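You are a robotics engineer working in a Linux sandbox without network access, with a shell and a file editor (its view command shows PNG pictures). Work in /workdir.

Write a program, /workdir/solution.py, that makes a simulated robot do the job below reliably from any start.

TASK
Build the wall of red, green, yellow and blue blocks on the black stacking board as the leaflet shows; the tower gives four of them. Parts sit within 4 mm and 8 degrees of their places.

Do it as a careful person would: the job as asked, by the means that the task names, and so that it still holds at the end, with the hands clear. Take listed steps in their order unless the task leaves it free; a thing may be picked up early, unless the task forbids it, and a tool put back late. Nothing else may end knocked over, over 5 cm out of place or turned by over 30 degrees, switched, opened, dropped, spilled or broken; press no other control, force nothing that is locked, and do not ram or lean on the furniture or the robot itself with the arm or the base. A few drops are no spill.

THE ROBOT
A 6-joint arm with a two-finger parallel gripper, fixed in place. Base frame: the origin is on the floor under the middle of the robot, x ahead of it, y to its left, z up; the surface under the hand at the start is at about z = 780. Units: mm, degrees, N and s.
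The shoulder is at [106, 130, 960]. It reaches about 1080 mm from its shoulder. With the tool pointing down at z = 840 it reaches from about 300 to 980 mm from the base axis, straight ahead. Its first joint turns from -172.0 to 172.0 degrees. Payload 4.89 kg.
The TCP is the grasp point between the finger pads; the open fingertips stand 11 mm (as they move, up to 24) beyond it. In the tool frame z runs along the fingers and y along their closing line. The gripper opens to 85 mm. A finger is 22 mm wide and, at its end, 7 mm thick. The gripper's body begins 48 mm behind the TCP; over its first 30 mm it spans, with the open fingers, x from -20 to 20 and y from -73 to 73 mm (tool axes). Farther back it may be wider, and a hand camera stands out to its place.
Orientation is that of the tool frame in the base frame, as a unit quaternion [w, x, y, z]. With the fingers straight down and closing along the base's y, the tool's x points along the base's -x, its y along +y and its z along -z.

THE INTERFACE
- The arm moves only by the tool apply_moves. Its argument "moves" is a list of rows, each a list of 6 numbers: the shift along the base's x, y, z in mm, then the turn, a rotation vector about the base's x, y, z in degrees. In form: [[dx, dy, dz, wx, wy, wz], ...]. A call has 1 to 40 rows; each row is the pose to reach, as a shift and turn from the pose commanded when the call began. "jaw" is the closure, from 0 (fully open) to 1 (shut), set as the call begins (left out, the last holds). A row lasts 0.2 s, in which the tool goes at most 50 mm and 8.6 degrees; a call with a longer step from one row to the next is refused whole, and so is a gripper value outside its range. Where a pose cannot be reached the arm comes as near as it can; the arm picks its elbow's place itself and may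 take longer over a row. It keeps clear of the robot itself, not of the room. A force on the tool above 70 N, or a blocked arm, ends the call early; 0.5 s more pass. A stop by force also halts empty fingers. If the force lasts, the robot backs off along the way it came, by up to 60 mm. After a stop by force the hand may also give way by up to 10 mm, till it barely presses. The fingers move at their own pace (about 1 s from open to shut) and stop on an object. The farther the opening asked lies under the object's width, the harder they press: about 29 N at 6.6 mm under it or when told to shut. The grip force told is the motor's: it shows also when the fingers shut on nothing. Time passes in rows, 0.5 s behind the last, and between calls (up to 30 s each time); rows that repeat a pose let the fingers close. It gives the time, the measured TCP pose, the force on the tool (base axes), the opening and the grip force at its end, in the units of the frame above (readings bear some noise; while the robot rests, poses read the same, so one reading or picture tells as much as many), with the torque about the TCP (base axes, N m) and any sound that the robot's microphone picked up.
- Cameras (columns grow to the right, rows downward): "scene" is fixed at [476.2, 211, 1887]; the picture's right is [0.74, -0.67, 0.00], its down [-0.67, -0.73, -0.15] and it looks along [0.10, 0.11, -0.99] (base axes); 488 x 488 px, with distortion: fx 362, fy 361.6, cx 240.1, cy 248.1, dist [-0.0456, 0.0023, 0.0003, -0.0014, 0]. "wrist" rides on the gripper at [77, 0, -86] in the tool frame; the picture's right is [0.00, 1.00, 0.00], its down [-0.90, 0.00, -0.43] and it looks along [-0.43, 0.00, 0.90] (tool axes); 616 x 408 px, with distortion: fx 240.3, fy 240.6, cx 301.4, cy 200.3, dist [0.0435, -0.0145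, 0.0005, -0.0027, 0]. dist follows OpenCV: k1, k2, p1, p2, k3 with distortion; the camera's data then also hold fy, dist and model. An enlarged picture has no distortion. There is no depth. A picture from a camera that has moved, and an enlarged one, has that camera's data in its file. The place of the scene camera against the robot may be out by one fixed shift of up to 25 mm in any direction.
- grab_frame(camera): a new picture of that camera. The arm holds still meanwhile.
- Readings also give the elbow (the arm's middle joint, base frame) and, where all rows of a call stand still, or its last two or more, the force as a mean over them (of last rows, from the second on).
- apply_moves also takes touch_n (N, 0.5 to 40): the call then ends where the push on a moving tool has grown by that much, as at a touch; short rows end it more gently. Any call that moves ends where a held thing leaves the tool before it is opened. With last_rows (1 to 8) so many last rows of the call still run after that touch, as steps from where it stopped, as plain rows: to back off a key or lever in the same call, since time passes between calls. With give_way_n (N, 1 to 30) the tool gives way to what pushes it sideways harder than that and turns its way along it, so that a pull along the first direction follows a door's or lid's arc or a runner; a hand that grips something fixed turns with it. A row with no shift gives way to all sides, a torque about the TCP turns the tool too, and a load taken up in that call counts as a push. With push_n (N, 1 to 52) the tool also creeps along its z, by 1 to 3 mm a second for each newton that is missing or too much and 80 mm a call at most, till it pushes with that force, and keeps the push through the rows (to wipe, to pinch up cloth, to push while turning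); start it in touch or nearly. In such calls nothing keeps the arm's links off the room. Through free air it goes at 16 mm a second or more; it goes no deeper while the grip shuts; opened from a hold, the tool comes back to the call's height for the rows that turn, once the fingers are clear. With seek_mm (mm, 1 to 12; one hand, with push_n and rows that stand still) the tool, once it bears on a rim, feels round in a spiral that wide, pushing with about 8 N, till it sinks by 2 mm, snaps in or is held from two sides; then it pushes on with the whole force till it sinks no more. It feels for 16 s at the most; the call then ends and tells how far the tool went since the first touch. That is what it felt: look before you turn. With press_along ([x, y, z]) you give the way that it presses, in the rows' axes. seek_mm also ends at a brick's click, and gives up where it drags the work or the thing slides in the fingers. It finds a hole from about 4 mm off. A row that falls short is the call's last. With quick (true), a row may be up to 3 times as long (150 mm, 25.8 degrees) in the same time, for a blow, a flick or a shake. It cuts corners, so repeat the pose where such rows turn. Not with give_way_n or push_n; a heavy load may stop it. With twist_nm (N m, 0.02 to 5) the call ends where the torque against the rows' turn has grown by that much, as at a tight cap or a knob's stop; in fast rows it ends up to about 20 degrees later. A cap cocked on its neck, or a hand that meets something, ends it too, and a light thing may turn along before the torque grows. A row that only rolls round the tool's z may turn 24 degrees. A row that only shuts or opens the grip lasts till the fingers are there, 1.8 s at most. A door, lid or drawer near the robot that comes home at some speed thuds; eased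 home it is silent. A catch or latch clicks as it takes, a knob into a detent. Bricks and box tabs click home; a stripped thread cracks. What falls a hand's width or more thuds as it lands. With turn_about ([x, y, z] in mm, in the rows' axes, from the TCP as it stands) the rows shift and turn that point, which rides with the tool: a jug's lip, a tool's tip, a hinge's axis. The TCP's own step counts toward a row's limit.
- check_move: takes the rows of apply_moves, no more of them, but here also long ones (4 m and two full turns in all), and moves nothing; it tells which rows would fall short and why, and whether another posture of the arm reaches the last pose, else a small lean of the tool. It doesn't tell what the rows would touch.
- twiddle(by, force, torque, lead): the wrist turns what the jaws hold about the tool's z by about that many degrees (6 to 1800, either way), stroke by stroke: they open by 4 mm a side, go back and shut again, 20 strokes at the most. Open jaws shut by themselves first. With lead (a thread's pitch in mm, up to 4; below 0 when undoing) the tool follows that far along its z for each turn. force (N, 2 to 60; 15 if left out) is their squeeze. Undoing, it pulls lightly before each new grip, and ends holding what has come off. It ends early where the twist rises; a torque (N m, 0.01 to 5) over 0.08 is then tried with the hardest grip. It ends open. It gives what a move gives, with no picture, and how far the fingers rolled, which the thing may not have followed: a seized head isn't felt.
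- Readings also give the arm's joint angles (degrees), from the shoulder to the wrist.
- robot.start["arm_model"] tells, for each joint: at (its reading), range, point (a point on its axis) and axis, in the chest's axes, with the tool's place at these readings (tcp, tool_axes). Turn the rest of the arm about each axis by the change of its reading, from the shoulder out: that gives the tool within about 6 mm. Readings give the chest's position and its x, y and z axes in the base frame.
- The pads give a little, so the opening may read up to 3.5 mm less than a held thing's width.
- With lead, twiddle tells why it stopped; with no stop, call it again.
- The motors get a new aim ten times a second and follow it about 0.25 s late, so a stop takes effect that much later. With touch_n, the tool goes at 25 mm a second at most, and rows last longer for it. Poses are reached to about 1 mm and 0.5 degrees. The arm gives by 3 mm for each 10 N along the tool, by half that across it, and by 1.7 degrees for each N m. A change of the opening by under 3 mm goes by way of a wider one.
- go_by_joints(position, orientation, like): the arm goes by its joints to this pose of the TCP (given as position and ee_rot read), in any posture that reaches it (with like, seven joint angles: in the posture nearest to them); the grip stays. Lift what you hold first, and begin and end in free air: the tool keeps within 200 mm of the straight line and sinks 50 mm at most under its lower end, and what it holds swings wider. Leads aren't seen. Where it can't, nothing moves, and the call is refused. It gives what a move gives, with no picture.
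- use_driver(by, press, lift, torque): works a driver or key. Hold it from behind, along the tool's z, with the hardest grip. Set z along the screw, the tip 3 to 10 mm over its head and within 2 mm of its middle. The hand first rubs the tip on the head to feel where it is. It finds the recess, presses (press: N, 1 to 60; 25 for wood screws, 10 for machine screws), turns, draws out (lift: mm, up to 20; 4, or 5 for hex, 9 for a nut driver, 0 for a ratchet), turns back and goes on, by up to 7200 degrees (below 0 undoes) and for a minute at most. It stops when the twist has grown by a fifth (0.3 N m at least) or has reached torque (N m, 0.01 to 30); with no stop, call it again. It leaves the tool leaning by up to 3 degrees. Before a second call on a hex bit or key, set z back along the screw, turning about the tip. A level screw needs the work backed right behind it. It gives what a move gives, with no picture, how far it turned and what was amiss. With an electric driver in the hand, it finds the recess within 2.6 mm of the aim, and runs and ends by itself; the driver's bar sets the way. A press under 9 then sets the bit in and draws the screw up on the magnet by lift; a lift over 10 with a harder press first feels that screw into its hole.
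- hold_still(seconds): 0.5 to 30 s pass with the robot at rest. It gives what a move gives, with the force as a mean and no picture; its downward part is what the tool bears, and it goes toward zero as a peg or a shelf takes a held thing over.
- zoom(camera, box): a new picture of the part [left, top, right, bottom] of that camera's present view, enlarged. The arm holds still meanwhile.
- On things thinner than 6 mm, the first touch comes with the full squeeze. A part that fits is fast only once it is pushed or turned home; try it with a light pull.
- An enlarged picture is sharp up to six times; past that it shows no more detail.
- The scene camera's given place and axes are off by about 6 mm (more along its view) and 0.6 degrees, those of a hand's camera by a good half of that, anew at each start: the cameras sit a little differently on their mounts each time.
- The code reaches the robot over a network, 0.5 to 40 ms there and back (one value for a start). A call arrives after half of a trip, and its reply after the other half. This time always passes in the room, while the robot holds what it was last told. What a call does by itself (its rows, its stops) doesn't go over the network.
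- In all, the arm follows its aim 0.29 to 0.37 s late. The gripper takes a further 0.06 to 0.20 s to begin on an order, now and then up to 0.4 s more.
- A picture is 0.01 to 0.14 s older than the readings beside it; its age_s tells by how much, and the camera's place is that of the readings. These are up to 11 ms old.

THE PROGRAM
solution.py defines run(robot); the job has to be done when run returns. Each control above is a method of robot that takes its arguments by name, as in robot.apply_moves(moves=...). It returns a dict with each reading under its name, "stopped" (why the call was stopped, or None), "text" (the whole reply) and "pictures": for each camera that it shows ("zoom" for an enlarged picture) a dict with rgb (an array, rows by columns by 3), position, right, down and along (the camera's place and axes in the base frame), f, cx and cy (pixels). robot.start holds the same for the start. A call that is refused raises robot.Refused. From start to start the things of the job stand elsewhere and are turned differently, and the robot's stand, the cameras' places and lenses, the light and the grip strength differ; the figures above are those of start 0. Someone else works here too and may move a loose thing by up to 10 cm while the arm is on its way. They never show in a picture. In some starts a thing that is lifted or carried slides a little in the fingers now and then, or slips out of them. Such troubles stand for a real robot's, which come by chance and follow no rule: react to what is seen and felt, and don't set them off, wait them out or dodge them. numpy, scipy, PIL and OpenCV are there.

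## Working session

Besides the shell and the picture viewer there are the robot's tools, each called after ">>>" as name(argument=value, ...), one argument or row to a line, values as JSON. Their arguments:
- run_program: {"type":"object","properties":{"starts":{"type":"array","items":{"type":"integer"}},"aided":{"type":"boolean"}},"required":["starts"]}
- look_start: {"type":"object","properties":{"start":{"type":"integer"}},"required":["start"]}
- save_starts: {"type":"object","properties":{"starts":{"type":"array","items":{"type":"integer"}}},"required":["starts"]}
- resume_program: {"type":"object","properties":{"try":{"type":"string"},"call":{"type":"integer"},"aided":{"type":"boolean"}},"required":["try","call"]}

Start 0 reads:
time: 0.0
position: [573.5, -38.9, 1162.3]
ee_rot: [0.0, 0.0, 1.0, 0.0]
contact_force: [0.4, -0.2, 0.8]
ft_torque: [0.01, -0.01, 0.01]
gripper_width: 85.0
grip_force: 0.1
joint angles: [-19.4, 0.7, 0.0, 86.4, 87.2, 90.0, -19.4]
elbow: [67.8, 8.4, 1384.6]
chest position: [-0.1, -0.0, 959.9]
chest axes: [[1.0, 0.0, 0.0], [0.0, 1.0, 0.0], [0.0, 0.0, 1.0]]
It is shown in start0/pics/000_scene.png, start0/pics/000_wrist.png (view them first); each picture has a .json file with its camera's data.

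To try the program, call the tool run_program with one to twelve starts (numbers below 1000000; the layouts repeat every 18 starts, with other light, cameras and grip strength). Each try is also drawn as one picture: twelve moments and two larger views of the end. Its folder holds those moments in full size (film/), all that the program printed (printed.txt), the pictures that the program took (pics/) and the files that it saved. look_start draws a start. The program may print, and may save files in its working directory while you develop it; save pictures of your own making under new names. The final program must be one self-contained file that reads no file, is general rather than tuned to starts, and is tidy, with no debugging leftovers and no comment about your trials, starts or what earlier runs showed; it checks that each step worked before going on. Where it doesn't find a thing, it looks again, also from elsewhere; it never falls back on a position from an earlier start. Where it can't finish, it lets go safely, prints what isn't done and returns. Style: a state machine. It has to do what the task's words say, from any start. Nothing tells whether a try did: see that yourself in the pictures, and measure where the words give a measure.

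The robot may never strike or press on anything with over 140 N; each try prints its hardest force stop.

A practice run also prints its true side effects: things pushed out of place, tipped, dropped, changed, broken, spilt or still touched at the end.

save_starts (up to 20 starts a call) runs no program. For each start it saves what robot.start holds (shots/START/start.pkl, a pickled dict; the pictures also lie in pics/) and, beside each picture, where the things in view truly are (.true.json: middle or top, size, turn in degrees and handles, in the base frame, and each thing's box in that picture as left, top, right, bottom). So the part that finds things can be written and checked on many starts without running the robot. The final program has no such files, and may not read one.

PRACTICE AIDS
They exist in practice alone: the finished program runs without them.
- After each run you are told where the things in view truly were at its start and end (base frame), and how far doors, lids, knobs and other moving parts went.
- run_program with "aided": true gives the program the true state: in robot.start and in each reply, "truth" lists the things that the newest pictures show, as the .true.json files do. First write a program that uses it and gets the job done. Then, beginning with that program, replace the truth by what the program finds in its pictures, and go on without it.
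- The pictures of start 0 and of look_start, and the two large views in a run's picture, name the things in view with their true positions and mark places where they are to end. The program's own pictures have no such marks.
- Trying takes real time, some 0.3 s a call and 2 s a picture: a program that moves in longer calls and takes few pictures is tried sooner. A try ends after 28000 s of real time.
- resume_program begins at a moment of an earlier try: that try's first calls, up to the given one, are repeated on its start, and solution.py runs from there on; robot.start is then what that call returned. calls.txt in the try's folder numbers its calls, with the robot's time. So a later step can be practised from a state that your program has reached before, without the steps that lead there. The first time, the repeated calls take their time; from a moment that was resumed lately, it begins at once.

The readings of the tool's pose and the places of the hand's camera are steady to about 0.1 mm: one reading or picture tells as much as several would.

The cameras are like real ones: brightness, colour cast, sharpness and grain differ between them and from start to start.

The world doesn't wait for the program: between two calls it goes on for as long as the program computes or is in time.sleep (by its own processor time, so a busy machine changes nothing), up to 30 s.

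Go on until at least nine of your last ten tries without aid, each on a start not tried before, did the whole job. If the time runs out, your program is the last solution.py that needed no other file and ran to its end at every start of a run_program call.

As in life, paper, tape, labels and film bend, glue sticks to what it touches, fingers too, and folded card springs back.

```bash
cd /workdir; ls -laR . | head -50; cat start0/pics/*.json; nproc; python3 -V
```

```text
.:
total 16
drwxr-xr-x  4 agent agent 4096 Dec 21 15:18 .
drwxr-xr-x 22 root  root  4096 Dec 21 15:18 ..
drwxr-xr-x  2 agent agent 4096 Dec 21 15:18 pics
drwxr-xr-x  3 agent agent 4096 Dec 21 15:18 start0

./pics:
total 8
drwxr-xr-x 2 agent agent 4096 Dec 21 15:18 .
drwxr-xr-x 4 agent agent 4096 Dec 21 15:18 ..

./start0:
total 12
drwxr-xr-x 3 agent agent 4096 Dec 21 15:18 .
drwxr-xr-x 4 agent agent 4096 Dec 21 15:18 ..
drwxr-xr-x 2 agent agent 4096 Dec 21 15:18 pics

./start0/pics:
total 668
drwxr-xr-x 2 agent agent   4096 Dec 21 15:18 .
drwxr-xr-x 3 agent agent   4096 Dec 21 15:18 ..
-rw-r--r-- 1 agent agent    274 Jan  1  1970 000_scene.json
-rw-r--r-- 1 agent agent 345271 Jan  1  1970 000_scene.png
-rw-r--r-- 1 agent agent    270 Jan  1  1970 000_wrist.json
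-rw-r--r-- 1 agent agent 317834 Jan  1  1970 000_wrist.png
{"position": [476.2, 211.0, 1887.0], "right": [0.7396, -0.6731, 0.0], "down": [-0.665, -0.7306, -0.1549], "along": [0.1043, 0.1146, -0.9879], "f": 362.0, "cx": 240.1, "cy": 248.1, "fy": 361.6, "dist": [-0.0456, 0.0023, 0.0003, -0.0014, 0], "model": "radial", "age_s": 0.072}{"position": [496.3, -37.8, 1247.4], "right": [0.0001, 1.0, -0.0002], "down": [0.9032, 0.0, 0.4292], "along": [0.4292, -0.0002, -0.9032], "f": 240.3, "cx": 301.4, "cy": 200.3, "fy": 240.6, "dist": [0.0435, -0.0145, 0.0005, -0.0027, 0], "model": "radial", "age_s": 0.037}2
Python 3.13.15
```

View /workdir/start0/pics/000_scene.png

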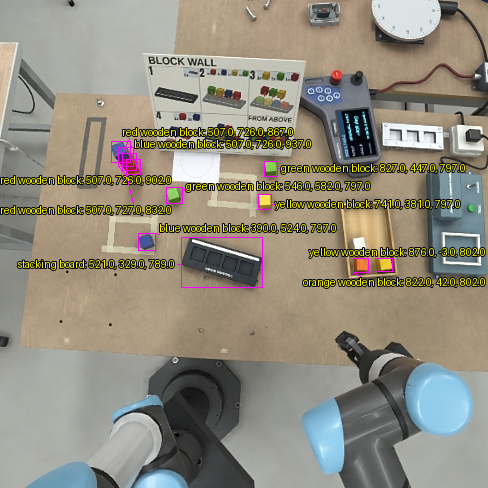

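View /workdir/start0/pics/000_wrist.png

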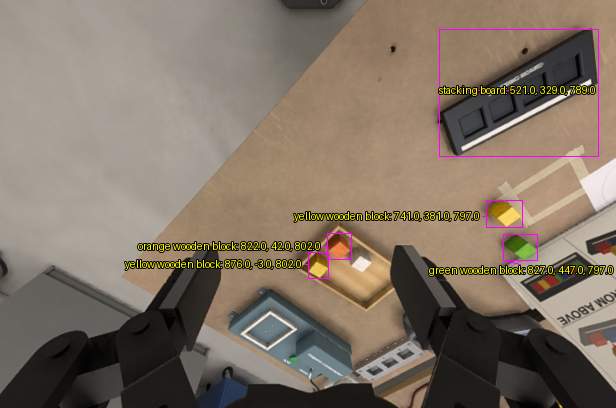

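>>> save_starts(
  starts=[0,1,2,3,4,5,6,7,8,9,10,11,12,13,14,15,16,17],
)

```text
shots/0: start.pkl, pics/000_scene.true.json, pics/000_wrist.true.json
shots/1: start.pkl, pics/000_scene.true.json, pics/000_wrist.true.json
shots/2: start.pkl, pics/000_scene.true.json, pics/000_wrist.true.json
shots/3: start.pkl, pics/000_scene.true.json, pics/000_wrist.true.json
shots/4: start.pkl, pics/000_scene.true.json, pics/000_wrist.true.json
shots/5: start.pkl, pics/000_scene.true.json, pics/000_wrist.true.json
shots/6: start.pkl, pics/000_scene.true.json, pics/000_wrist.true.json
shots/7: start.pkl, pics/000_scene.true.json, pics/000_wrist.true.json
shots/8: start.pkl, pics/000_scene.true.json, pics/000_wrist.true.json
shots/9: start.pkl, pics/000_scene.true.json, pics/000_wrist.true.json
shots/10: start.pkl, pics/000_scene.true.json, pics/000_wrist.true.json
shots/11: start.pkl, pics/000_scene.true.json, pics/000_wrist.true.json
shots/12: start.pkl, pics/000_scene.true.json, pics/000_wrist.true.json
shots/13: start.pkl, pics/000_scene.true.json, pics/000_wrist.true.json
shots/14: start.pkl, pics/000_scene.true.json, pics/000_wrist.true.json
shots/15: start.pkl, pics/000_scene.true.json, pics/000_wrist.true.json
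shots/16: start.pkl, pics/000_scene.true.json, pics/000_wrist.true.json
shots/17: start.pkl, pics/000_scene.true.json, pics/000_wrist.true.json
```

>>> look_start(
  start=1,
)

```text
time: 0.0
position: [290.8, 373.7, 1155.0]
ee_rot: [0.0, 0.0, 1.0, 0.0]
contact_force: [-0.8, 0.3, 0.7]
ft_torque: [-0.02, -0.01, -0.02]
gripper_width: 85.4
grip_force: 0.1
joint angles: [40.5, -9.9, 0.0, 97.2, 87.3, 90.0, 40.5]
elbow: [-1.3, -43.2, 1377.3]
chest position: [0.0, -0.0, 960.1]
chest axes: [[1.0, 0.0, 0.0], [0.0, 1.0, 0.0], [0.0, 0.0, 1.0]]
pictures: runs/002_start1/pics/000_scene.png, runs/002_start1/pics/000_wrist.png
```

```bash
cd /workdir; ls -R shots/0; cat shots/0/pics/*.true.json; python3 -c "
import pickle
d=pickle.load(open('shots/0/start.pkl','rb'))
for k,v in d.items():
    if k=='pictures':
        for c,p in v.items():
            print(c,{a:(b if a!='rgb' else b.shape) for a,b in p.items()})
    else: print(k,v)
"
```

```text
shots/0:
pics
start.pkl

shots/0/pics:
000_scene.json
000_scene.png
000_scene.true.json
000_wrist.json
000_wrist.png
000_wrist.true.json
{"time_s": 0.0, "things": [{"name": "stacking board", "centre": [521.0, 329.0, 789.0], "size": [230.0, 90.0, 18.0], "yaw": 122.0, "tilt": 0, "foot_top_z": [780.0, 798.0], "box": [181, 237, 262, 287]}, {"name": "green wooden block", "centre": [546.0, 582.0, 797.0], "size": [35.0, 35.0, 35.0], "yaw": 66.0, "tilt": 0, "foot_top_z": [780.0, 815.0], "box": [166, 187, 182, 203]}, {"name": "yellow wooden block", "centre": [876.0, -3.0, 802.0], "size": [35.0, 35.0, 35.0], "yaw": 56.0, "tilt": 0, "foot_top_z": [785.0, 820.0], "box": [375, 258, 392, 271]}, {"name": "blue wooden block", "centre": [507.0, 726.0, 937.0], "size": [35.0, 35.0, 35.0], "yaw": 70.0, "tilt": 0, "foot_top_z": [920.0, 955.0], "box": [111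, 141, 130, 162]}, {"name": "red wooden block", "centre": [507.0, 726.0, 902.0], "size": [35.0, 35.0, 35.0], "yaw": 65.0, "tilt": 0, "foot_top_z": [885.0, 920.0], "box": [118, 147, 133, 166]}, {"name": "red wooden block", "centre": [507.0, 726.0, 867.0], "size": [35.0, 35.0, 35.0], "yaw": 63.0, "tilt": 0, "foot_top_z": [850.0, 885.0], "box": [122, 153, 136, 170]}, {"name": "green wooden block", "centre": [827.0, 447.0, 797.0], "size": [35.0, 35.0, 35.0], "yaw": -36.0, "tilt": 0, "foot_top_z": [780.0, 815.0], "box": [264, 161, 277, 176]}, {"name": "yellow wooden block", "centre": [741.0, 381.0, 797.0], "size": [35.0, 35.0, 35.0], "yaw": -39.0, "tilt": 0, "foot_top_z": [780.0, 815.0], "box": [258, 194, 271, 209]}, {"name": "blue wooden block", "centre": [390.0, 524.0, 797.0], "size": [35.0, 35.0, 35.0], "yaw": -111.0, "tilt": 0, "foot_top_z": [780.0, 815.0], "box": [138, 233, 155, 250]}, {"name": "red wooden block", "centre": [507.0, 727.0, 832.0], "size": [35.0, 35.0, 35.0], "yaw": 66.0, "tilt": 0, "foot_top_z": [815.0, 850.0], "box": [126, 159, 140, 174]}, {"name": "orange wooden block", "centre": [822.0, 42.0, 802.0], "size": [35.0, 35.0, 35.0], "yaw": 45.0, "tilt": 0, "foot_top_z": [785.0, 820.0], "box": [353, 258, 368, 272]}]}{"time_s": 0.0, "things": [{"name": "stacking board", "centre": [521.0, 329.0, 789.0], "size": [230.0, 90.0, 18.0], "yaw": 122.0, "tilt": 0, "foot_top_z": [780.0, 798.0], "box": [439, 29, 598, 156]}, {"name": "green wooden block", "centre": [546.0, 582.0, 797.0], "size": [35.0, 35.0, 35.0], "yaw": 66.0, "tilt": 0, "foot_top_z": [780.0, 815.0]}, {"name": "yellow wooden block", "centre": [876.0, -3.0, 802.0], "size": [35.0, 35.0, 35.0], "yaw": 56.0, "tilt": 0, "foot_top_z": [785.0, 820.0], "box": [308, 252, 328, 278]}, {"name": "blue wooden block",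 "centre": [507.0, 726.0, 937.0], "size": [35.0, 35.0, 35.0], "yaw": 70.0, "tilt": 0, "foot_top_z": [920.0, 955.0]}, {"name": "red wooden block", "centre": [507.0, 726.0, 902.0], "size": [35.0, 35.0, 35.0], "yaw": 65.0, "tilt": 0, "foot_top_z": [885.0, 920.0]}, {"name": "red wooden block", "centre": [507.0, 726.0, 867.0], "size": [35.0, 35.0, 35.0], "yaw": 63.0, "tilt": 0, "foot_top_z": [850.0, 885.0]}, {"name": "green wooden block", "centre": [827.0, 447.0, 797.0], "size": [35.0, 35.0, 35.0], "yaw": -36.0, "tilt": 0, "foot_top_z": [780.0, 815.0], "box": [503, 234, 537, 260]}, {"name": "yellow wooden block", "centre": [741.0, 381.0, 797.0], "size": [35.0, 35.0, 35.0], "yaw": -39.0, "tilt": 0, "foot_top_z": [780.0, 815.0], "box": [486, 200, 522, 227]}, {"name": "blue wooden block", "centre": [390.0, 524.0, 797.0], "size": [35.0, 35.0, 35.0], "yaw": -111.0, "tilt": 0, "foot_top_z": [780.0, 815.0]}, {"name": "red wooden block", "centre": [507.0, 727.0, 832.0], "size": [35.0, 35.0, 35.0], "yaw": 66.0, "tilt": 0, "foot_top_z": [815.0, 850.0]}, {"name": "orange wooden block", "centre": [822.0, 42.0, 802.0], "size": [35.0, 35.0, 35.0], "yaw": 45.0, "tilt": 0, "foot_top_z": [785.0, 820.0], "box": [327, 233, 351, 259]}]}stopped None
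text time: 0.0
position: [573.5, -38.9, 1162.3]
ee_rot: [0.0, 0.0, 1.0, 0.0]
contact_force: [0.4, -0.2, 0.8]
ft_torque: [0.01, -0.01, 0.01]
gripper_width: 85.0
grip_force: 0.1
joint angles: [-19.4, 0.7, 0.0, 86.4, 87.2, 90.0, -19.4]
elbow: [67.8, 8.4, 1384.6]
chest position: [-0.1, -0.0, 959.9]
chest axes: [[1.0, 0.0, 0.0], [0.0, 1.0, 0.0], [0.0, 0.0, 1.0]]
time 0.0
position [573.5, -38.9, 1162.3]
ee_rot [0.0, 0.0, 1.0, 0.0]
contact_force [0.4, -0.2, 0.8]
ft_torque [0.01, -0.01, 0.01]
gripper_width 85.0
grip_force 0.1
joint angles [-19.4, 0.7, 0.0, 86.4, 87.2, 90.0, -19.4]
elbow [67.8, 8.4, 1384.6]
chest position [-0.1, -0.0, 959.9]
chest axes [[1.0, 0.0, 0.0], [0.0, 1.0, 0.0], [0.0, 0.0, 1.0]]
scene {'position': array([ 476.2,  211. , 1887. ]), 'right': array([ 0.7396, -0.6731,  0.    ]), 'down': array([-0.665 , -0.7306, -0.1549]), 'along': array([ 0.1043,  0.1146, -0.9879]), 'f': 362.0, 'cx': 240.1, 'cy': 248.1, 'fy': 361.6, 'dist': array([-0.0456,  0.0023,  0.0003, -0.0014,  0.    ]), 'model': 'radial', 'age_s': 0.072, 'rgb': (488, 488, 3)}
wrist {'position': array([ 496.3,  -37.8, 1247.4]), 'right': array([ 1.e-04,  1.e+00, -2.e-04]), 'down': array([0.9032, 0.    , 0.4292]), 'along': array([ 4.292e-01, -2.000e-04, -9.032e-01]), 'f': 240.3, 'cx': 301.4, 'cy': 200.3, 'fy': 240.6, 'dist': array([ 0.0435, -0.0145,  0.0005, -0.0027,  0.    ]), 'model': 'radial', 'age_s': 0.037, 'rgb': (408, 616, 3)}
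arm_model {'at': [-19.42, 0.73, 0.0, 86.44, 87.19, 90.0, -19.42], 'range': [[-170.0, 170.0], [-95.0, 112.0], [0.0, 0.0], [2.0, 164.0], [-66.0, 273.0], [-170.0, 170.0], [-175.0, 175.0]], 'point': [[60.0, 0.0, 0.0], [105.9, 130.1, 0.0], [105.9, 130.1, 0.0], [67.5, 4.8, 425.0], [436.7, -125.4, 444.3], [478.9, -5.6, 444.3], [573.3, -38.9, 344.3]], 'axis': [[0.0, 0.0, 1.0], [0.3325, 0.9431, 0.0], [0.0, 0.0, 0.0], [0.3325, 0.9431, 0.0], [-0.3325, -0.9431, 0.0], [-0.9431, 0.3325, -0.0001], [0.0001, 0.0, -1.0]], 'slides': [False, False, False, False, False, False, False], 'tcp': [573.3, -38.9, 202.2], 'tool_axes': [[-1.0, 0.0, -0.0001], [0.0, 1.0, 0.0], [0.0001, 0.0, -1.0]]}
```

View /workdir/runs/002_start1/pics/000_scene.png

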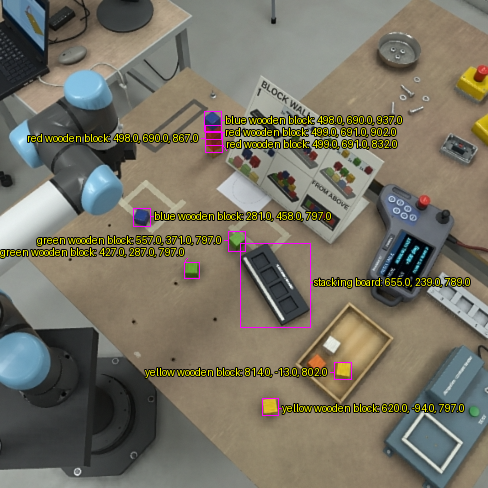

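View /workdir/runs/002_start1/pics/000_wrist.png

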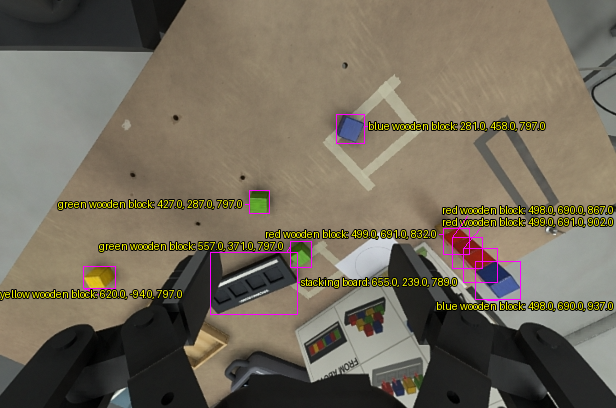

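```bash
cd /workdir; mkdir -p tmp; cat > sheet.py <<'E'
import pickle,json,numpy as np,cv2
from PIL import Image
for g in range(3):
    ims=[]
    for s in range(g*6,g*6+6):
        d=pickle.load(open(f'shots/{s}/start.pkl','rb'))
        a=d['pictures']['scene']['rgb']
        print(s,a.shape,d['pictures']['wrist']['rgb'].shape,d['position'],d['pictures']['scene']['position'],d['pictures']['scene']['along'],d['pictures']['scene']['f'],d['pictures']['wrist']['f'], d['chest position'], d['arm_model']['point'][1])
        c=np.zeros((640,640,3),np.uint8); c[:a.shape[0],:a.shape[1]]=a[:640,:640]
        cv2.putText(c,str(s),(10,630),0,1,(255,255,0),2)
        ims.append(c)
    Image.fromarray(np.vstack([np.hstack(ims[:3]),np.hstack(ims[3:])])).save(f'tmp/sheet{g}.png')
for s in range(18):
    t=json.load(open(f'shots/{s}/pics/000_scene.true.json'))['things']
    print('--',s)
    for x in sorted(t,key=lambda x:x['name']): print('  ',x['name'],x['centre'],x['size'],x['yaw'],x['tilt'], {k:v for k,v in x.items() if k not in('name','centre','size','yaw','tilt','foot_top_z','box')} or '')
E
python3 sheet.py
```

```text
0 (488, 488, 3) (408, 616, 3) [573.5, -38.9, 1162.3] [ 476.2  211.  1887. ] [ 0.1043  0.1146 -0.9879] 362.0 240.3 [-0.1, -0.0, 959.9] [105.9, 130.1, 0.0]
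1 (488, 488, 3) (408, 616, 3) [290.8, 373.7, 1155.0] [ 530.7 -267.9 2157.5] [ 0.0161  0.4125 -0.9108] 518.7 240.3 [0.0, -0.0, 960.1] [-29.7, 104.9, 0.0]
2 (488, 488, 3) (408, 616, 3) [230.3, 466.4, 1077.8] [ 388.3   37.7 2200.2] [ 0.1048  0.2187 -0.9701] 562.7 240.3 [0.0, 0.1, 959.9] [-52.1, 80.5, 0.0]
3 (488, 488, 3) (408, 616, 3) [560.0, -23.6, 1099.4] [ 551.2  -18.6 1862.8] [ 0.04    0.3812 -0.9236] 375.9 240.3 [0.0, -0.1, 960.2] [103.1, 131.1, 0.0]
4 (488, 488, 3) (408, 616, 3) [182.8, 586.5, 1062.7] [ 333.8  143.4 1878.5] [ 0.2596  0.1777 -0.9492] 370.0 240.3 [-0.0, -0.1, 959.9] [-65.3, 57.7, 0.0]
5 (488, 488, 3) (408, 616, 3) [329.9, 467.2, 1170.1] [ 521.4 -280.6 1636.3] [-0.0213  0.6545 -0.7558] 395.1 240.3 [0.1, -0.0, 960.2] [-38.6, 96.5, 0.0]
6 (488, 488, 3) (408, 616, 3) [536.1, 162.5, 1084.7] [ 370.7  180.7 1899.8] [ 0.1409  0.1962 -0.9704] 430.6 240.3 [-0.2, 0.0, 959.9] [51.7, 137.8, 0.0]
7 (488, 488, 3) (408, 616, 3) [208.0, 500.2, 1081.3] [ 645.2 -380.3 1627.3] [-0.1012  0.7216 -0.6849] 455.5 240.3 [-0.0, -0.1, 960.1] [-57.8, 71.8, 0.0]
8 (488, 488, 3) (408, 616, 3) [178.5, 398.4, 1093.0] [ 336.5  -52.6 1876.3] [ 0.2485  0.3703 -0.895 ] 444.7 240.3 [0.1, 0.1, 960.0] [-52.5, 79.9, 0.0]
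9 (488, 488, 3) (408, 616, 3) [528.1, 188.0, 1115.2] [ -82.9  742.3 1695.2] [ 0.5867 -0.1832 -0.7888] 468.1 240.3 [-0.0, 0.1, 960.1] [44.5, 137.1, 0.0]
10 (488, 488, 3) (408, 616, 3) [547.5, 76.7, 1065.7] [ 409.2   70.3 1793.4] [ 0.1052  0.3886 -0.9154] 441.8 240.3 [-0.1, 0.0, 959.9] [76.3, 137.0, 0.0]
11 (488, 488, 3) (408, 616, 3) [598.9, 101.7, 1096.8] [ 395.7  116.5 1920.8] [ 0.1424  0.1545 -0.9777] 400.8 240.3 [0.0, -0.0, 960.0] [68.3, 137.7, 0.0]
12 (488, 488, 3) (408, 616, 3) [413.3, 298.3, 1078.1] [ 595.6 -370.  1590. ] [-0.0479  0.7578 -0.6507] 490.2 240.3 [0.0, 0.2, 959.9] [5.4, 126.7, 0.0]
13 (488, 488, 3) (408, 616, 3) [130.8, 516.9, 1118.1] [ 313.9   77.1 1868.9] [ 0.2506  0.1744 -0.9522] 357.3 240.3 [0.1, 0.1, 960.0] [-67.3, 53.2, 0.0]
14 (488, 488, 3) (408, 616, 3) [151.1, 548.2, 1154.4] [ 413.8    8.9 1862. ] [ 0.2078  0.3272 -0.9218] 481.7 240.3 [-0.0, -0.0, 960.1] [-66.7, 54.8, 0.0]
15 (488, 488, 3) (408, 616, 3) [501.7, 300.5, 1132.4] [ 516.2  218.1 1826.5] [ 0.1083  0.1173 -0.9872] 409.0 240.3 [-0.0, 0.1, 959.9] [13.5, 129.9, 0.0]
16 (488, 488, 3) (408, 616, 3) [136.3, 439.1, 1141.6] [ 457.3  185.9 1889.2] [ 0.1227  0.1873 -0.9746] 355.9 240.3 [0.0, 0.2, 960.0] [-62.6, 63.4, 0.0]
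17 (488, 488, 3) (408, 616, 3) [301.7, 500.5, 1106.2] [ 566.  -100.7 1877.5] [ 0.0989  0.3589 -0.9281] 428.4 240.3 [-0.2, -0.1, 960.1] [-46.2, 88.2, 0.0]
-- 0
   blue wooden block [507.0, 726.0, 937.0] [35.0, 35.0, 35.0] 70.0 0 
   blue wooden block [390.0, 524.0, 797.0] [35.0, 35.0, 35.0] -111.0 0 
   green wooden block [546.0, 582.0, 797.0] [35.0, 35.0, 35.0] 66.0 0 
   green wooden block [827.0, 447.0, 797.0] [35.0, 35.0, 35.0] -36.0 0 
   orange wooden block [822.0, 42.0, 802.0] [35.0, 35.0, 35.0] 45.0 0 
   red wooden block [507.0, 726.0, 902.0] [35.0, 35.0, 35.0] 65.0 0 
   red wooden block [507.0, 726.0, 867.0] [35.0, 35.0, 35.0] 63.0 0 
   red wooden block [507.0, 727.0, 832.0] [35.0, 35.0, 35.0] 66.0 0 
   stacking board [521.0, 329.0, 789.0] [230.0, 90.0, 18.0] 122.0 0 
   yellow wooden block [876.0, -3.0, 802.0] [35.0, 35.0, 35.0] 56.0 0 
   yellow wooden block [741.0, 381.0, 797.0] [35.0, 35.0, 35.0] -39.0 0 
-- 1
   blue wooden block [498.0, 690.0, 937.0] [35.0, 35.0, 35.0] 42.0 0 
   blue wooden block [281.0, 458.0, 797.0] [35.0, 35.0, 35.0] 160.0 0 
   green wooden block [557.0, 371.0, 797.0] [35.0, 35.0, 35.0] -141.0 0 
   green wooden block [427.0, 287.0, 797.0] [35.0, 35.0, 35.0] -93.0 0 
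   red wooden block [499.0, 691.0, 902.0] [35.0, 35.0, 35.0] 37.0 0 
   red wooden block [498.0, 690.0, 867.0] [35.0, 35.0, 35.0] 35.0 0 
   red wooden block [499.0, 691.0, 832.0] [35.0, 35.0, 35.0] 38.0 0 
   stacking board [655.0, 239.0, 789.0] [230.0, 90.0, 18.0] -63.0 0 
   yellow wooden block [814.0, -13.0, 802.0] [35.0, 35.0, 35.0] -102.0 0 
   yellow wooden block [620.0, -94.0, 797.0] [35.0, 35.0, 35.0] -176.0 0 
-- 2
   blue wooden block [443.0, 731.0, 937.0] [35.0, 35.0, 35.0] 17.0 0 
   blue wooden block [371.0, 403.0, 797.0] [35.0, 35.0, 35.0] 77.0 0 
   green wooden block [391.0, 679.0, 797.0] [35.0, 35.0, 35.0] -2.0 0 
   green wooden block [350.0, 613.0, 797.0] [35.0, 35.0, 35.0] -151.0 0 
   plain wooden block [443.0, 732.0, 797.0] [35.0, 35.0, 35.0] 9.0 0 
   red wooden block [443.0, 731.0, 902.0] [35.0, 35.0, 35.0] 12.0 0 
   red wooden block [442.0, 731.0, 867.0] [35.0, 35.0, 35.0] 10.0 0 
   red wooden block [443.0, 732.0, 832.0] [35.0, 35.0, 35.0] 13.0 0 
   stacking board [525.0, 384.0, 789.0] [230.0, 90.0, 18.0] -129.0 0 
   yellow wooden block [748.0, 26.0, 802.0] [35.0, 35.0, 35.0] 64.0 0 
   yellow wooden block [564.0, 174.0, 797.0] [35.0, 35.0, 35.0] -167.0 0 
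-- 3
   block tray [831.0, 103.0, 793.0] [230.0, 150.0, 26.0] 56.0 0 
   blue wooden block [459.0, 805.0, 937.0] [35.0, 35.0, 35.0] 18.0 0 
   blue wooden block [494.0, 473.0, 797.0] [35.0, 35.0, 35.0] -93.0 0 
   green wooden block [324.0, 663.0, 797.0] [35.0, 35.0, 35.0] 83.0 0 
   green wooden block [494.0, 737.0, 797.0] [35.0, 35.0, 35.0] 144.0 0 
   orange wooden block [759.0, 57.0, 802.0] [35.0, 35.0, 35.0] 49.0 0 
   red wooden block [459.0, 805.0, 902.0] [35.0, 35.0, 35.0] 13.0 0 
   red wooden block [459.0, 805.0, 867.0] [35.0, 35.0, 35.0] 11.0 0 
   red wooden block [460.0, 805.0, 832.0] [35.0, 35.0, 35.0] 14.0 0 
   stacking board [542.0, 267.0, 789.0] [230.0, 90.0, 18.0] -16.0 0 
   white wooden block [793.0, 111.0, 802.0] [35.0, 35.0, 35.0] 61.0 0 
   yellow wooden block [845.0, 72.0, 802.0] [35.0, 35.0, 35.0] -64.0 0 
   yellow wooden block [782.0, 354.0, 797.0] [35.0, 35.0, 35.0] 135.0 0 
-- 4
   blue wooden block [486.0, 767.0, 937.0] [35.0, 35.0, 35.0] 35.0 0 
   blue wooden block [416.0, 332.0, 797.0] [35.0, 35.0, 35.0] -77.0 0 
   green wooden block [413.0, 611.0, 797.0] [35.0, 35.0, 35.0] 59.0 0 
   green wooden block [592.0, 430.0, 797.0] [35.0, 35.0, 35.0] -3.0 0 
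   plain wooden block [487.0, 768.0, 797.0] [35.0, 35.0, 35.0] 27.0 0 
   red wooden block [486.0, 767.0, 902.0] [35.0, 35.0, 35.0] 30.0 0 
   red wooden block [486.0, 767.0, 867.0] [35.0, 35.0, 35.0] 28.0 0 
   red wooden block [487.0, 768.0, 832.0] [35.0, 35.0, 35.0] 31.0 0 
   stacking board [582.0, 272.0, 789.0] [230.0, 90.0, 18.0] 136.0 0 
   yellow wooden block [800.0, -8.0, 802.0] [35.0, 35.0, 35.0] 89.0 0 
   yellow wooden block [687.0, 139.0, 797.0] [35.0, 35.0, 35.0] 170.0 0 
-- 5
   blue wooden block [361.0, 778.0, 937.0] [35.0, 35.0, 35.0] 66.0 0 
   blue wooden block [224.0, 735.0, 797.0] [35.0, 35.0, 35.0] -53.0 0 
   green wooden block [280.0, 608.0, 797.0] [35.0, 35.0, 35.0] -86.0 0 
   green wooden block [385.0, 708.0, 797.0] [35.0, 35.0, 35.0] 123.0 0 
   red wooden block [361.0, 778.0, 902.0] [35.0, 35.0, 35.0] 61.0 0 
   red wooden block [360.0, 778.0, 867.0] [35.0, 35.0, 35.0] 59.0 0 
   red wooden block [361.0, 779.0, 832.0] [35.0, 35.0, 35.0] 62.0 0 
   stacking board [474.0, 454.0, 789.0] [230.0, 90.0, 18.0] -39.0 0 
   yellow wooden block [714.0, 52.0, 802.0] [35.0, 35.0, 35.0] -128.0 0 
   yellow wooden block [465.0, 121.0, 797.0] [35.0, 35.0, 35.0] 51.0 0 
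-- 6
   block tray [707.0, 96.0, 793.0] [230.0, 150.0, 26.0] 66.0 0 
   blue wooden block [424.0, 817.0, 937.0] [35.0, 35.0, 35.0] 36.0 0 
   blue wooden block [214.0, 536.0, 797.0] [35.0, 35.0, 35.0] -131.0 0 
   green wooden block [414.0, 606.0, 797.0] [35.0, 35.0, 35.0] -112.0 0 
   green wooden block [341.0, 454.0, 797.0] [35.0, 35.0, 35.0] 84.0 0 
   orange wooden block [645.0, 38.0, 802.0] [35.0, 35.0, 35.0] 59.0 0 
   red wooden block [425.0, 817.0, 902.0] [35.0, 35.0, 35.0] 31.0 0 
   red wooden block [424.0, 817.0, 867.0] [35.0, 35.0, 35.0] 29.0 0 
   red wooden block [425.0, 818.0, 832.0] [35.0, 35.0, 35.0] 32.0 0 
   stacking board [551.0, 252.0, 789.0] [230.0, 90.0, 18.0] -132.0 0 
   white wooden block [668.0, 97.0, 802.0] [35.0, 35.0, 35.0] 71.0 0 
   yellow wooden block [729.0, 49.0, 802.0] [35.0, 35.0, 35.0] -87.0 0 
   yellow wooden block [531.0, 462.0, 797.0] [35.0, 35.0, 35.0] 75.0 0 
-- 7
   blue wooden block [426.0, 785.0, 937.0] [35.0, 35.0, 35.0] 14.0 0 
   blue wooden block [471.0, 541.0, 797.0] [35.0, 35.0, 35.0] 69.0 0 
   green wooden block [513.0, 480.0, 797.0] [35.0, 35.0, 35.0] -122.0 0 
   green wooden block [380.0, 728.0, 797.0] [35.0, 35.0, 35.0] 165.0 0 
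   red wooden block [426.0, 785.0, 902.0] [35.0, 35.0, 35.0] 9.0 0 
   red wooden block [425.0, 785.0, 867.0] [35.0, 35.0, 35.0] 7.0 0 
   red wooden block [427.0, 785.0, 832.0] [35.0, 35.0, 35.0] 10.0 0 
   stacking board [483.0, 277.0, 789.0] [230.0, 90.0, 18.0] 50.0 0 
   yellow wooden block [828.0, 60.0, 802.0] [35.0, 35.0, 35.0] -113.0 0 
   yellow wooden block [740.0, 213.0, 797.0] [35.0, 35.0, 35.0] -134.0 0 
-- 8
   blue wooden block [472.0, 779.0, 937.0] [35.0, 35.0, 35.0] 58.0 0 
   blue wooden block [641.0, 347.0, 797.0] [35.0, 35.0, 35.0] 178.0 0 
   green wooden block [290.0, 496.0, 797.0] [35.0, 35.0, 35.0] 0.0 0 
   green wooden block [460.0, 392.0, 797.0] [35.0, 35.0, 35.0] 63.0 0 
   red wooden block [472.0, 780.0, 902.0] [35.0, 35.0, 35.0] 53.0 0 
   red wooden block [472.0, 779.0, 867.0] [35.0, 35.0, 35.0] 51.0 0 
   red wooden block [472.0, 780.0, 832.0] [35.0, 35.0, 35.0] 54.0 0 
   stacking board [411.0, 280.0, 789.0] [230.0, 90.0, 18.0] -29.0 0 
   yellow wooden block [858.0, 42.0, 802.0] [35.0, 35.0, 35.0] 52.0 0 
   yellow wooden block [545.0, 178.0, 797.0] [35.0, 35.0, 35.0] 148.0 0 
-- 9
   block tray [790.0, 216.0, 793.0] [230.0, 150.0, 26.0] 37.0 0 
   blue wooden block [411.0, 806.0, 937.0] [35.0, 35.0, 35.0] 47.0 0 
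   blue wooden block [508.0, 600.0, 797.0] [35.0, 35.0, 35.0] -123.0 0 
   green wooden block [354.0, 771.0, 797.0] [35.0, 35.0, 35.0] 152.0 0 
   green wooden block [309.0, 916.0, 797.0] [35.0, 35.0, 35.0] 43.0 0 
   orange wooden block [707.0, 196.0, 802.0] [35.0, 35.0, 35.0] 30.0 0 
   red wooden block [411.0, 806.0, 902.0] [35.0, 35.0, 35.0] 42.0 0 
   red wooden block [411.0, 806.0, 867.0] [35.0, 35.0, 35.0] 40.0 0 
   red wooden block [411.0, 807.0, 832.0] [35.0, 35.0, 35.0] 43.0 0 
   stacking board [490.0, 451.0, 789.0] [230.0, 90.0, 18.0] 156.0 0 
   white wooden block [757.0, 236.0, 802.0] [35.0, 35.0, 35.0] 42.0 0 
   yellow wooden block [815.0, 211.0, 802.0] [35.0, 35.0, 35.0] 33.0 0 
   yellow wooden block [642.0, 297.0, 797.0] [35.0, 35.0, 35.0] 40.0 0 
-- 10
   block tray [717.0, 173.0, 793.0] [230.0, 150.0, 26.0] 15.0 0 
   blue wooden block [373.0, 769.0, 937.0] [35.0, 35.0, 35.0] 65.0 0 
   blue wooden block [317.0, 610.0, 797.0] [35.0, 35.0, 35.0] 34.0 0 
   green wooden block [382.0, 661.0, 797.0] [35.0, 35.0, 35.0] -62.0 0 
   green wooden block [491.0, 571.0, 797.0] [35.0, 35.0, 35.0] -106.0 0 
   orange wooden block [633.0, 186.0, 802.0] [35.0, 35.0, 35.0] 8.0 0 
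   red wooden block [373.0, 770.0, 902.0] [35.0, 35.0, 35.0] 60.0 0 
   red wooden block [373.0, 769.0, 867.0] [35.0, 35.0, 35.0] 58.0 0 
   red wooden block [373.0, 770.0, 832.0] [35.0, 35.0, 35.0] 61.0 0 
   stacking board [451.0, 378.0, 789.0] [230.0, 90.0, 18.0] -178.0 0 
   white wooden block [694.0, 204.0, 802.0] [35.0, 35.0, 35.0] 20.0 0 
   yellow wooden block [776.0, 194.0, 802.0] [35.0, 35.0, 35.0] -130.0 0 
   yellow wooden block [645.0, 516.0, 797.0] [35.0, 35.0, 35.0] -93.0 0 
-- 11
   block tray [819.0, 0.0, 793.0] [230.0, 150.0, 26.0] 25.0 0 
   blue wooden block [427.0, 718.0, 937.0] [35.0, 35.0, 35.0] 14.0 0 
   blue wooden block [679.0, 417.0, 797.0] [35.0, 35.0, 35.0] 94.0 0 
   green wooden block [357.0, 619.0, 797.0] [35.0, 35.0, 35.0] 164.0 0 
   green wooden block [234.0, 506.0, 797.0] [35.0, 35.0, 35.0] 11.0 0 
   orange wooden block [734.0, -3.0, 802.0] [35.0, 35.0, 35.0] 18.0 0 
   red wooden block [428.0, 718.0, 902.0] [35.0, 35.0, 35.0] 9.0 0 
   red wooden block [427.0, 718.0, 867.0] [35.0, 35.0, 35.0] 7.0 0 
   red wooden block [428.0, 719.0, 832.0] [35.0, 35.0, 35.0] 10.0 0 
   stacking board [622.0, 197.0, 789.0] [230.0, 90.0, 18.0] 81.0 0 
   white wooden block [791.0, 26.0, 802.0] [35.0, 35.0, 35.0] 30.0 0 
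   yellow wooden block [782.0, -67.0, 802.0] [35.0, 35.0, 35.0] 96.0 0 
   yellow wooden block [840.0, 222.0, 797.0] [35.0, 35.0, 35.0] 44.0 0 
-- 12
   blue wooden block [432.0, 758.0, 937.0] [35.0, 35.0, 35.0] 45.0 0 
   blue wooden block [404.0, 380.0, 797.0] [35.0, 35.0, 35.0] -141.0 0 
   green wooden block [446.0, 874.0, 797.0] [35.0, 35.0, 35.0] -164.0 0 
   green wooden block [381.0, 478.0, 797.0] [35.0, 35.0, 35.0] -145.0 0 
   red wooden block [433.0, 758.0, 902.0] [35.0, 35.0, 35.0] 40.0 0 
   red wooden block [432.0, 758.0, 867.0] [35.0, 35.0, 35.0] 38.0 0 
   red wooden block [433.0, 758.0, 832.0] [35.0, 35.0, 35.0] 41.0 0 
   stacking board [560.0, 374.0, 789.0] [230.0, 90.0, 18.0] -48.0 0 
   yellow wooden block [834.0, 108.0, 802.0] [35.0, 35.0, 35.0] 179.0 0 
   yellow wooden block [528.0, 265.0, 797.0] [35.0, 35.0, 35.0] 93.0 0 
-- 13
   blue wooden block [430.0, 685.0, 937.0] [35.0, 35.0, 35.0] 33.0 0 
   blue wooden block [494.0, 639.0, 797.0] [35.0, 35.0, 35.0] 57.0 0 
   green wooden block [361.0, 437.0, 797.0] [35.0, 35.0, 35.0] 54.0 0 
   green wooden block [510.0, 232.0, 797.0] [35.0, 35.0, 35.0] -142.0 0 
   red wooden block [430.0, 685.0, 902.0] [35.0, 35.0, 35.0] 28.0 0 
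   red wooden block [429.0, 685.0, 867.0] [35.0, 35.0, 35.0] 26.0 0 
   red wooden block [430.0, 686.0, 832.0] [35.0, 35.0, 35.0] 29.0 0 
   stacking board [464.0, 493.0, 789.0] [230.0, 90.0, 18.0] -31.0 0 
   yellow wooden block [950.0, 7.0, 802.0] [35.0, 35.0, 35.0] -62.0 0 
   yellow wooden block [688.0, 420.0, 797.0] [35.0, 35.0, 35.0] 78.0 0 
-- 14
   blue wooden block [511.0, 671.0, 937.0] [35.0, 35.0, 35.0] 53.0 0 
   blue wooden block [466.0, 767.0, 797.0] [35.0, 35.0, 35.0] 85.0 0 
   green wooden block [442.0, 515.0, 797.0] [35.0, 35.0, 35.0] -143.0 0 
   green wooden block [390.0, 373.0, 797.0] [35.0, 35.0, 35.0] -10.0 0 
   red wooden block [511.0, 671.0, 902.0] [35.0, 35.0, 35.0] 48.0 0 
   red wooden block [510.0, 671.0, 867.0] [35.0, 35.0, 35.0] 46.0 0 
   red wooden block [511.0, 672.0, 832.0] [35.0, 35.0, 35.0] 49.0 0 
   stacking board [578.0, 376.0, 789.0] [230.0, 90.0, 18.0] 52.0 0 
   yellow wooden block [855.0, 84.0, 802.0] [35.0, 35.0, 35.0] 117.0 0 
   yellow wooden block [738.0, 195.0, 797.0] [35.0, 35.0, 35.0] -126.0 0 
-- 15
   blue wooden block [504.0, 681.0, 937.0] [35.0, 35.0, 35.0] 58.0 0 
   blue wooden block [578.0, 279.0, 797.0] [35.0, 35.0, 35.0] 91.0 0 
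   green wooden block [570.0, 584.0, 797.0] [35.0, 35.0, 35.0] 20.0 0 
   green wooden block [439.0, 499.0, 797.0] [35.0, 35.0, 35.0] -114.0 0 
   red wooden block [504.0, 681.0, 902.0] [35.0, 35.0, 35.0] 53.0 0 
   red wooden block [504.0, 681.0, 867.0] [35.0, 35.0, 35.0] 51.0 0 
   red wooden block [504.0, 682.0, 832.0] [35.0, 35.0, 35.0] 54.0 0 
   stacking board [697.0, 306.0, 789.0] [230.0, 90.0, 18.0] -44.0 0 
   yellow wooden block [862.0, 65.0, 802.0] [35.0, 35.0, 35.0] -83.0 0 
   yellow wooden block [678.0, 498.0, 797.0] [35.0, 35.0, 35.0] -102.0 0 
-- 16
   blue wooden block [511.0, 734.0, 937.0] [35.0, 35.0, 35.0] 53.0 0 
   blue wooden block [667.0, 529.0, 797.0] [35.0, 35.0, 35.0] -163.0 0 
   green wooden block [418.0, 647.0, 797.0] [35.0, 35.0, 35.0] 102.0 0 
   green wooden block [626.0, 218.0, 797.0] [35.0, 35.0, 35.0] 130.0 0 
   red wooden block [511.0, 734.0, 902.0] [35.0, 35.0, 35.0] 48.0 0 
   red wooden block [511.0, 734.0, 867.0] [35.0, 35.0, 35.0] 46.0 0 
   red wooden block [512.0, 735.0, 832.0] [35.0, 35.0, 35.0] 49.0 0 
   stacking board [484.0, 469.0, 789.0] [230.0, 90.0, 18.0] -132.0 0 
   yellow wooden block [886.0, 33.0, 802.0] [35.0, 35.0, 35.0] -133.0 0 
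   yellow wooden block [792.0, 253.0, 797.0] [35.0, 35.0, 35.0] -22.0 0 
-- 17
   blue wooden block [454.0, 680.0, 937.0] [35.0, 35.0, 35.0] 27.0 0 
   blue wooden block [627.0, 414.0, 797.0] [35.0, 35.0, 35.0] 86.0 0 
   green wooden block [327.0, 493.0, 797.0] [35.0, 35.0, 35.0] -36.0 0 
   green wooden block [457.0, 771.0, 797.0] [35.0, 35.0, 35.0] 98.0 0 
   plain wooden block [455.0, 680.0, 797.0] [35.0, 35.0, 35.0] 19.0 0 
   red wooden block [454.0, 680.0, 902.0] [35.0, 35.0, 35.0] 22.0 0 
   red wooden block [454.0, 680.0, 867.0] [35.0, 35.0, 35.0] 20.0 0 
   red wooden block [455.0, 680.0, 832.0] [35.0, 35.0, 35.0] 23.0 0 
   stacking board [527.0, 287.0, 789.0] [230.0, 90.0, 18.0] -94.0 0 
   yellow wooden block [882.0, 2.0, 802.0] [35.0, 35.0, 35.0] 124.0 0 
   yellow wooden block [660.0, 195.0, 797.0] [35.0, 35.0, 35.0] -166.0 0 
```

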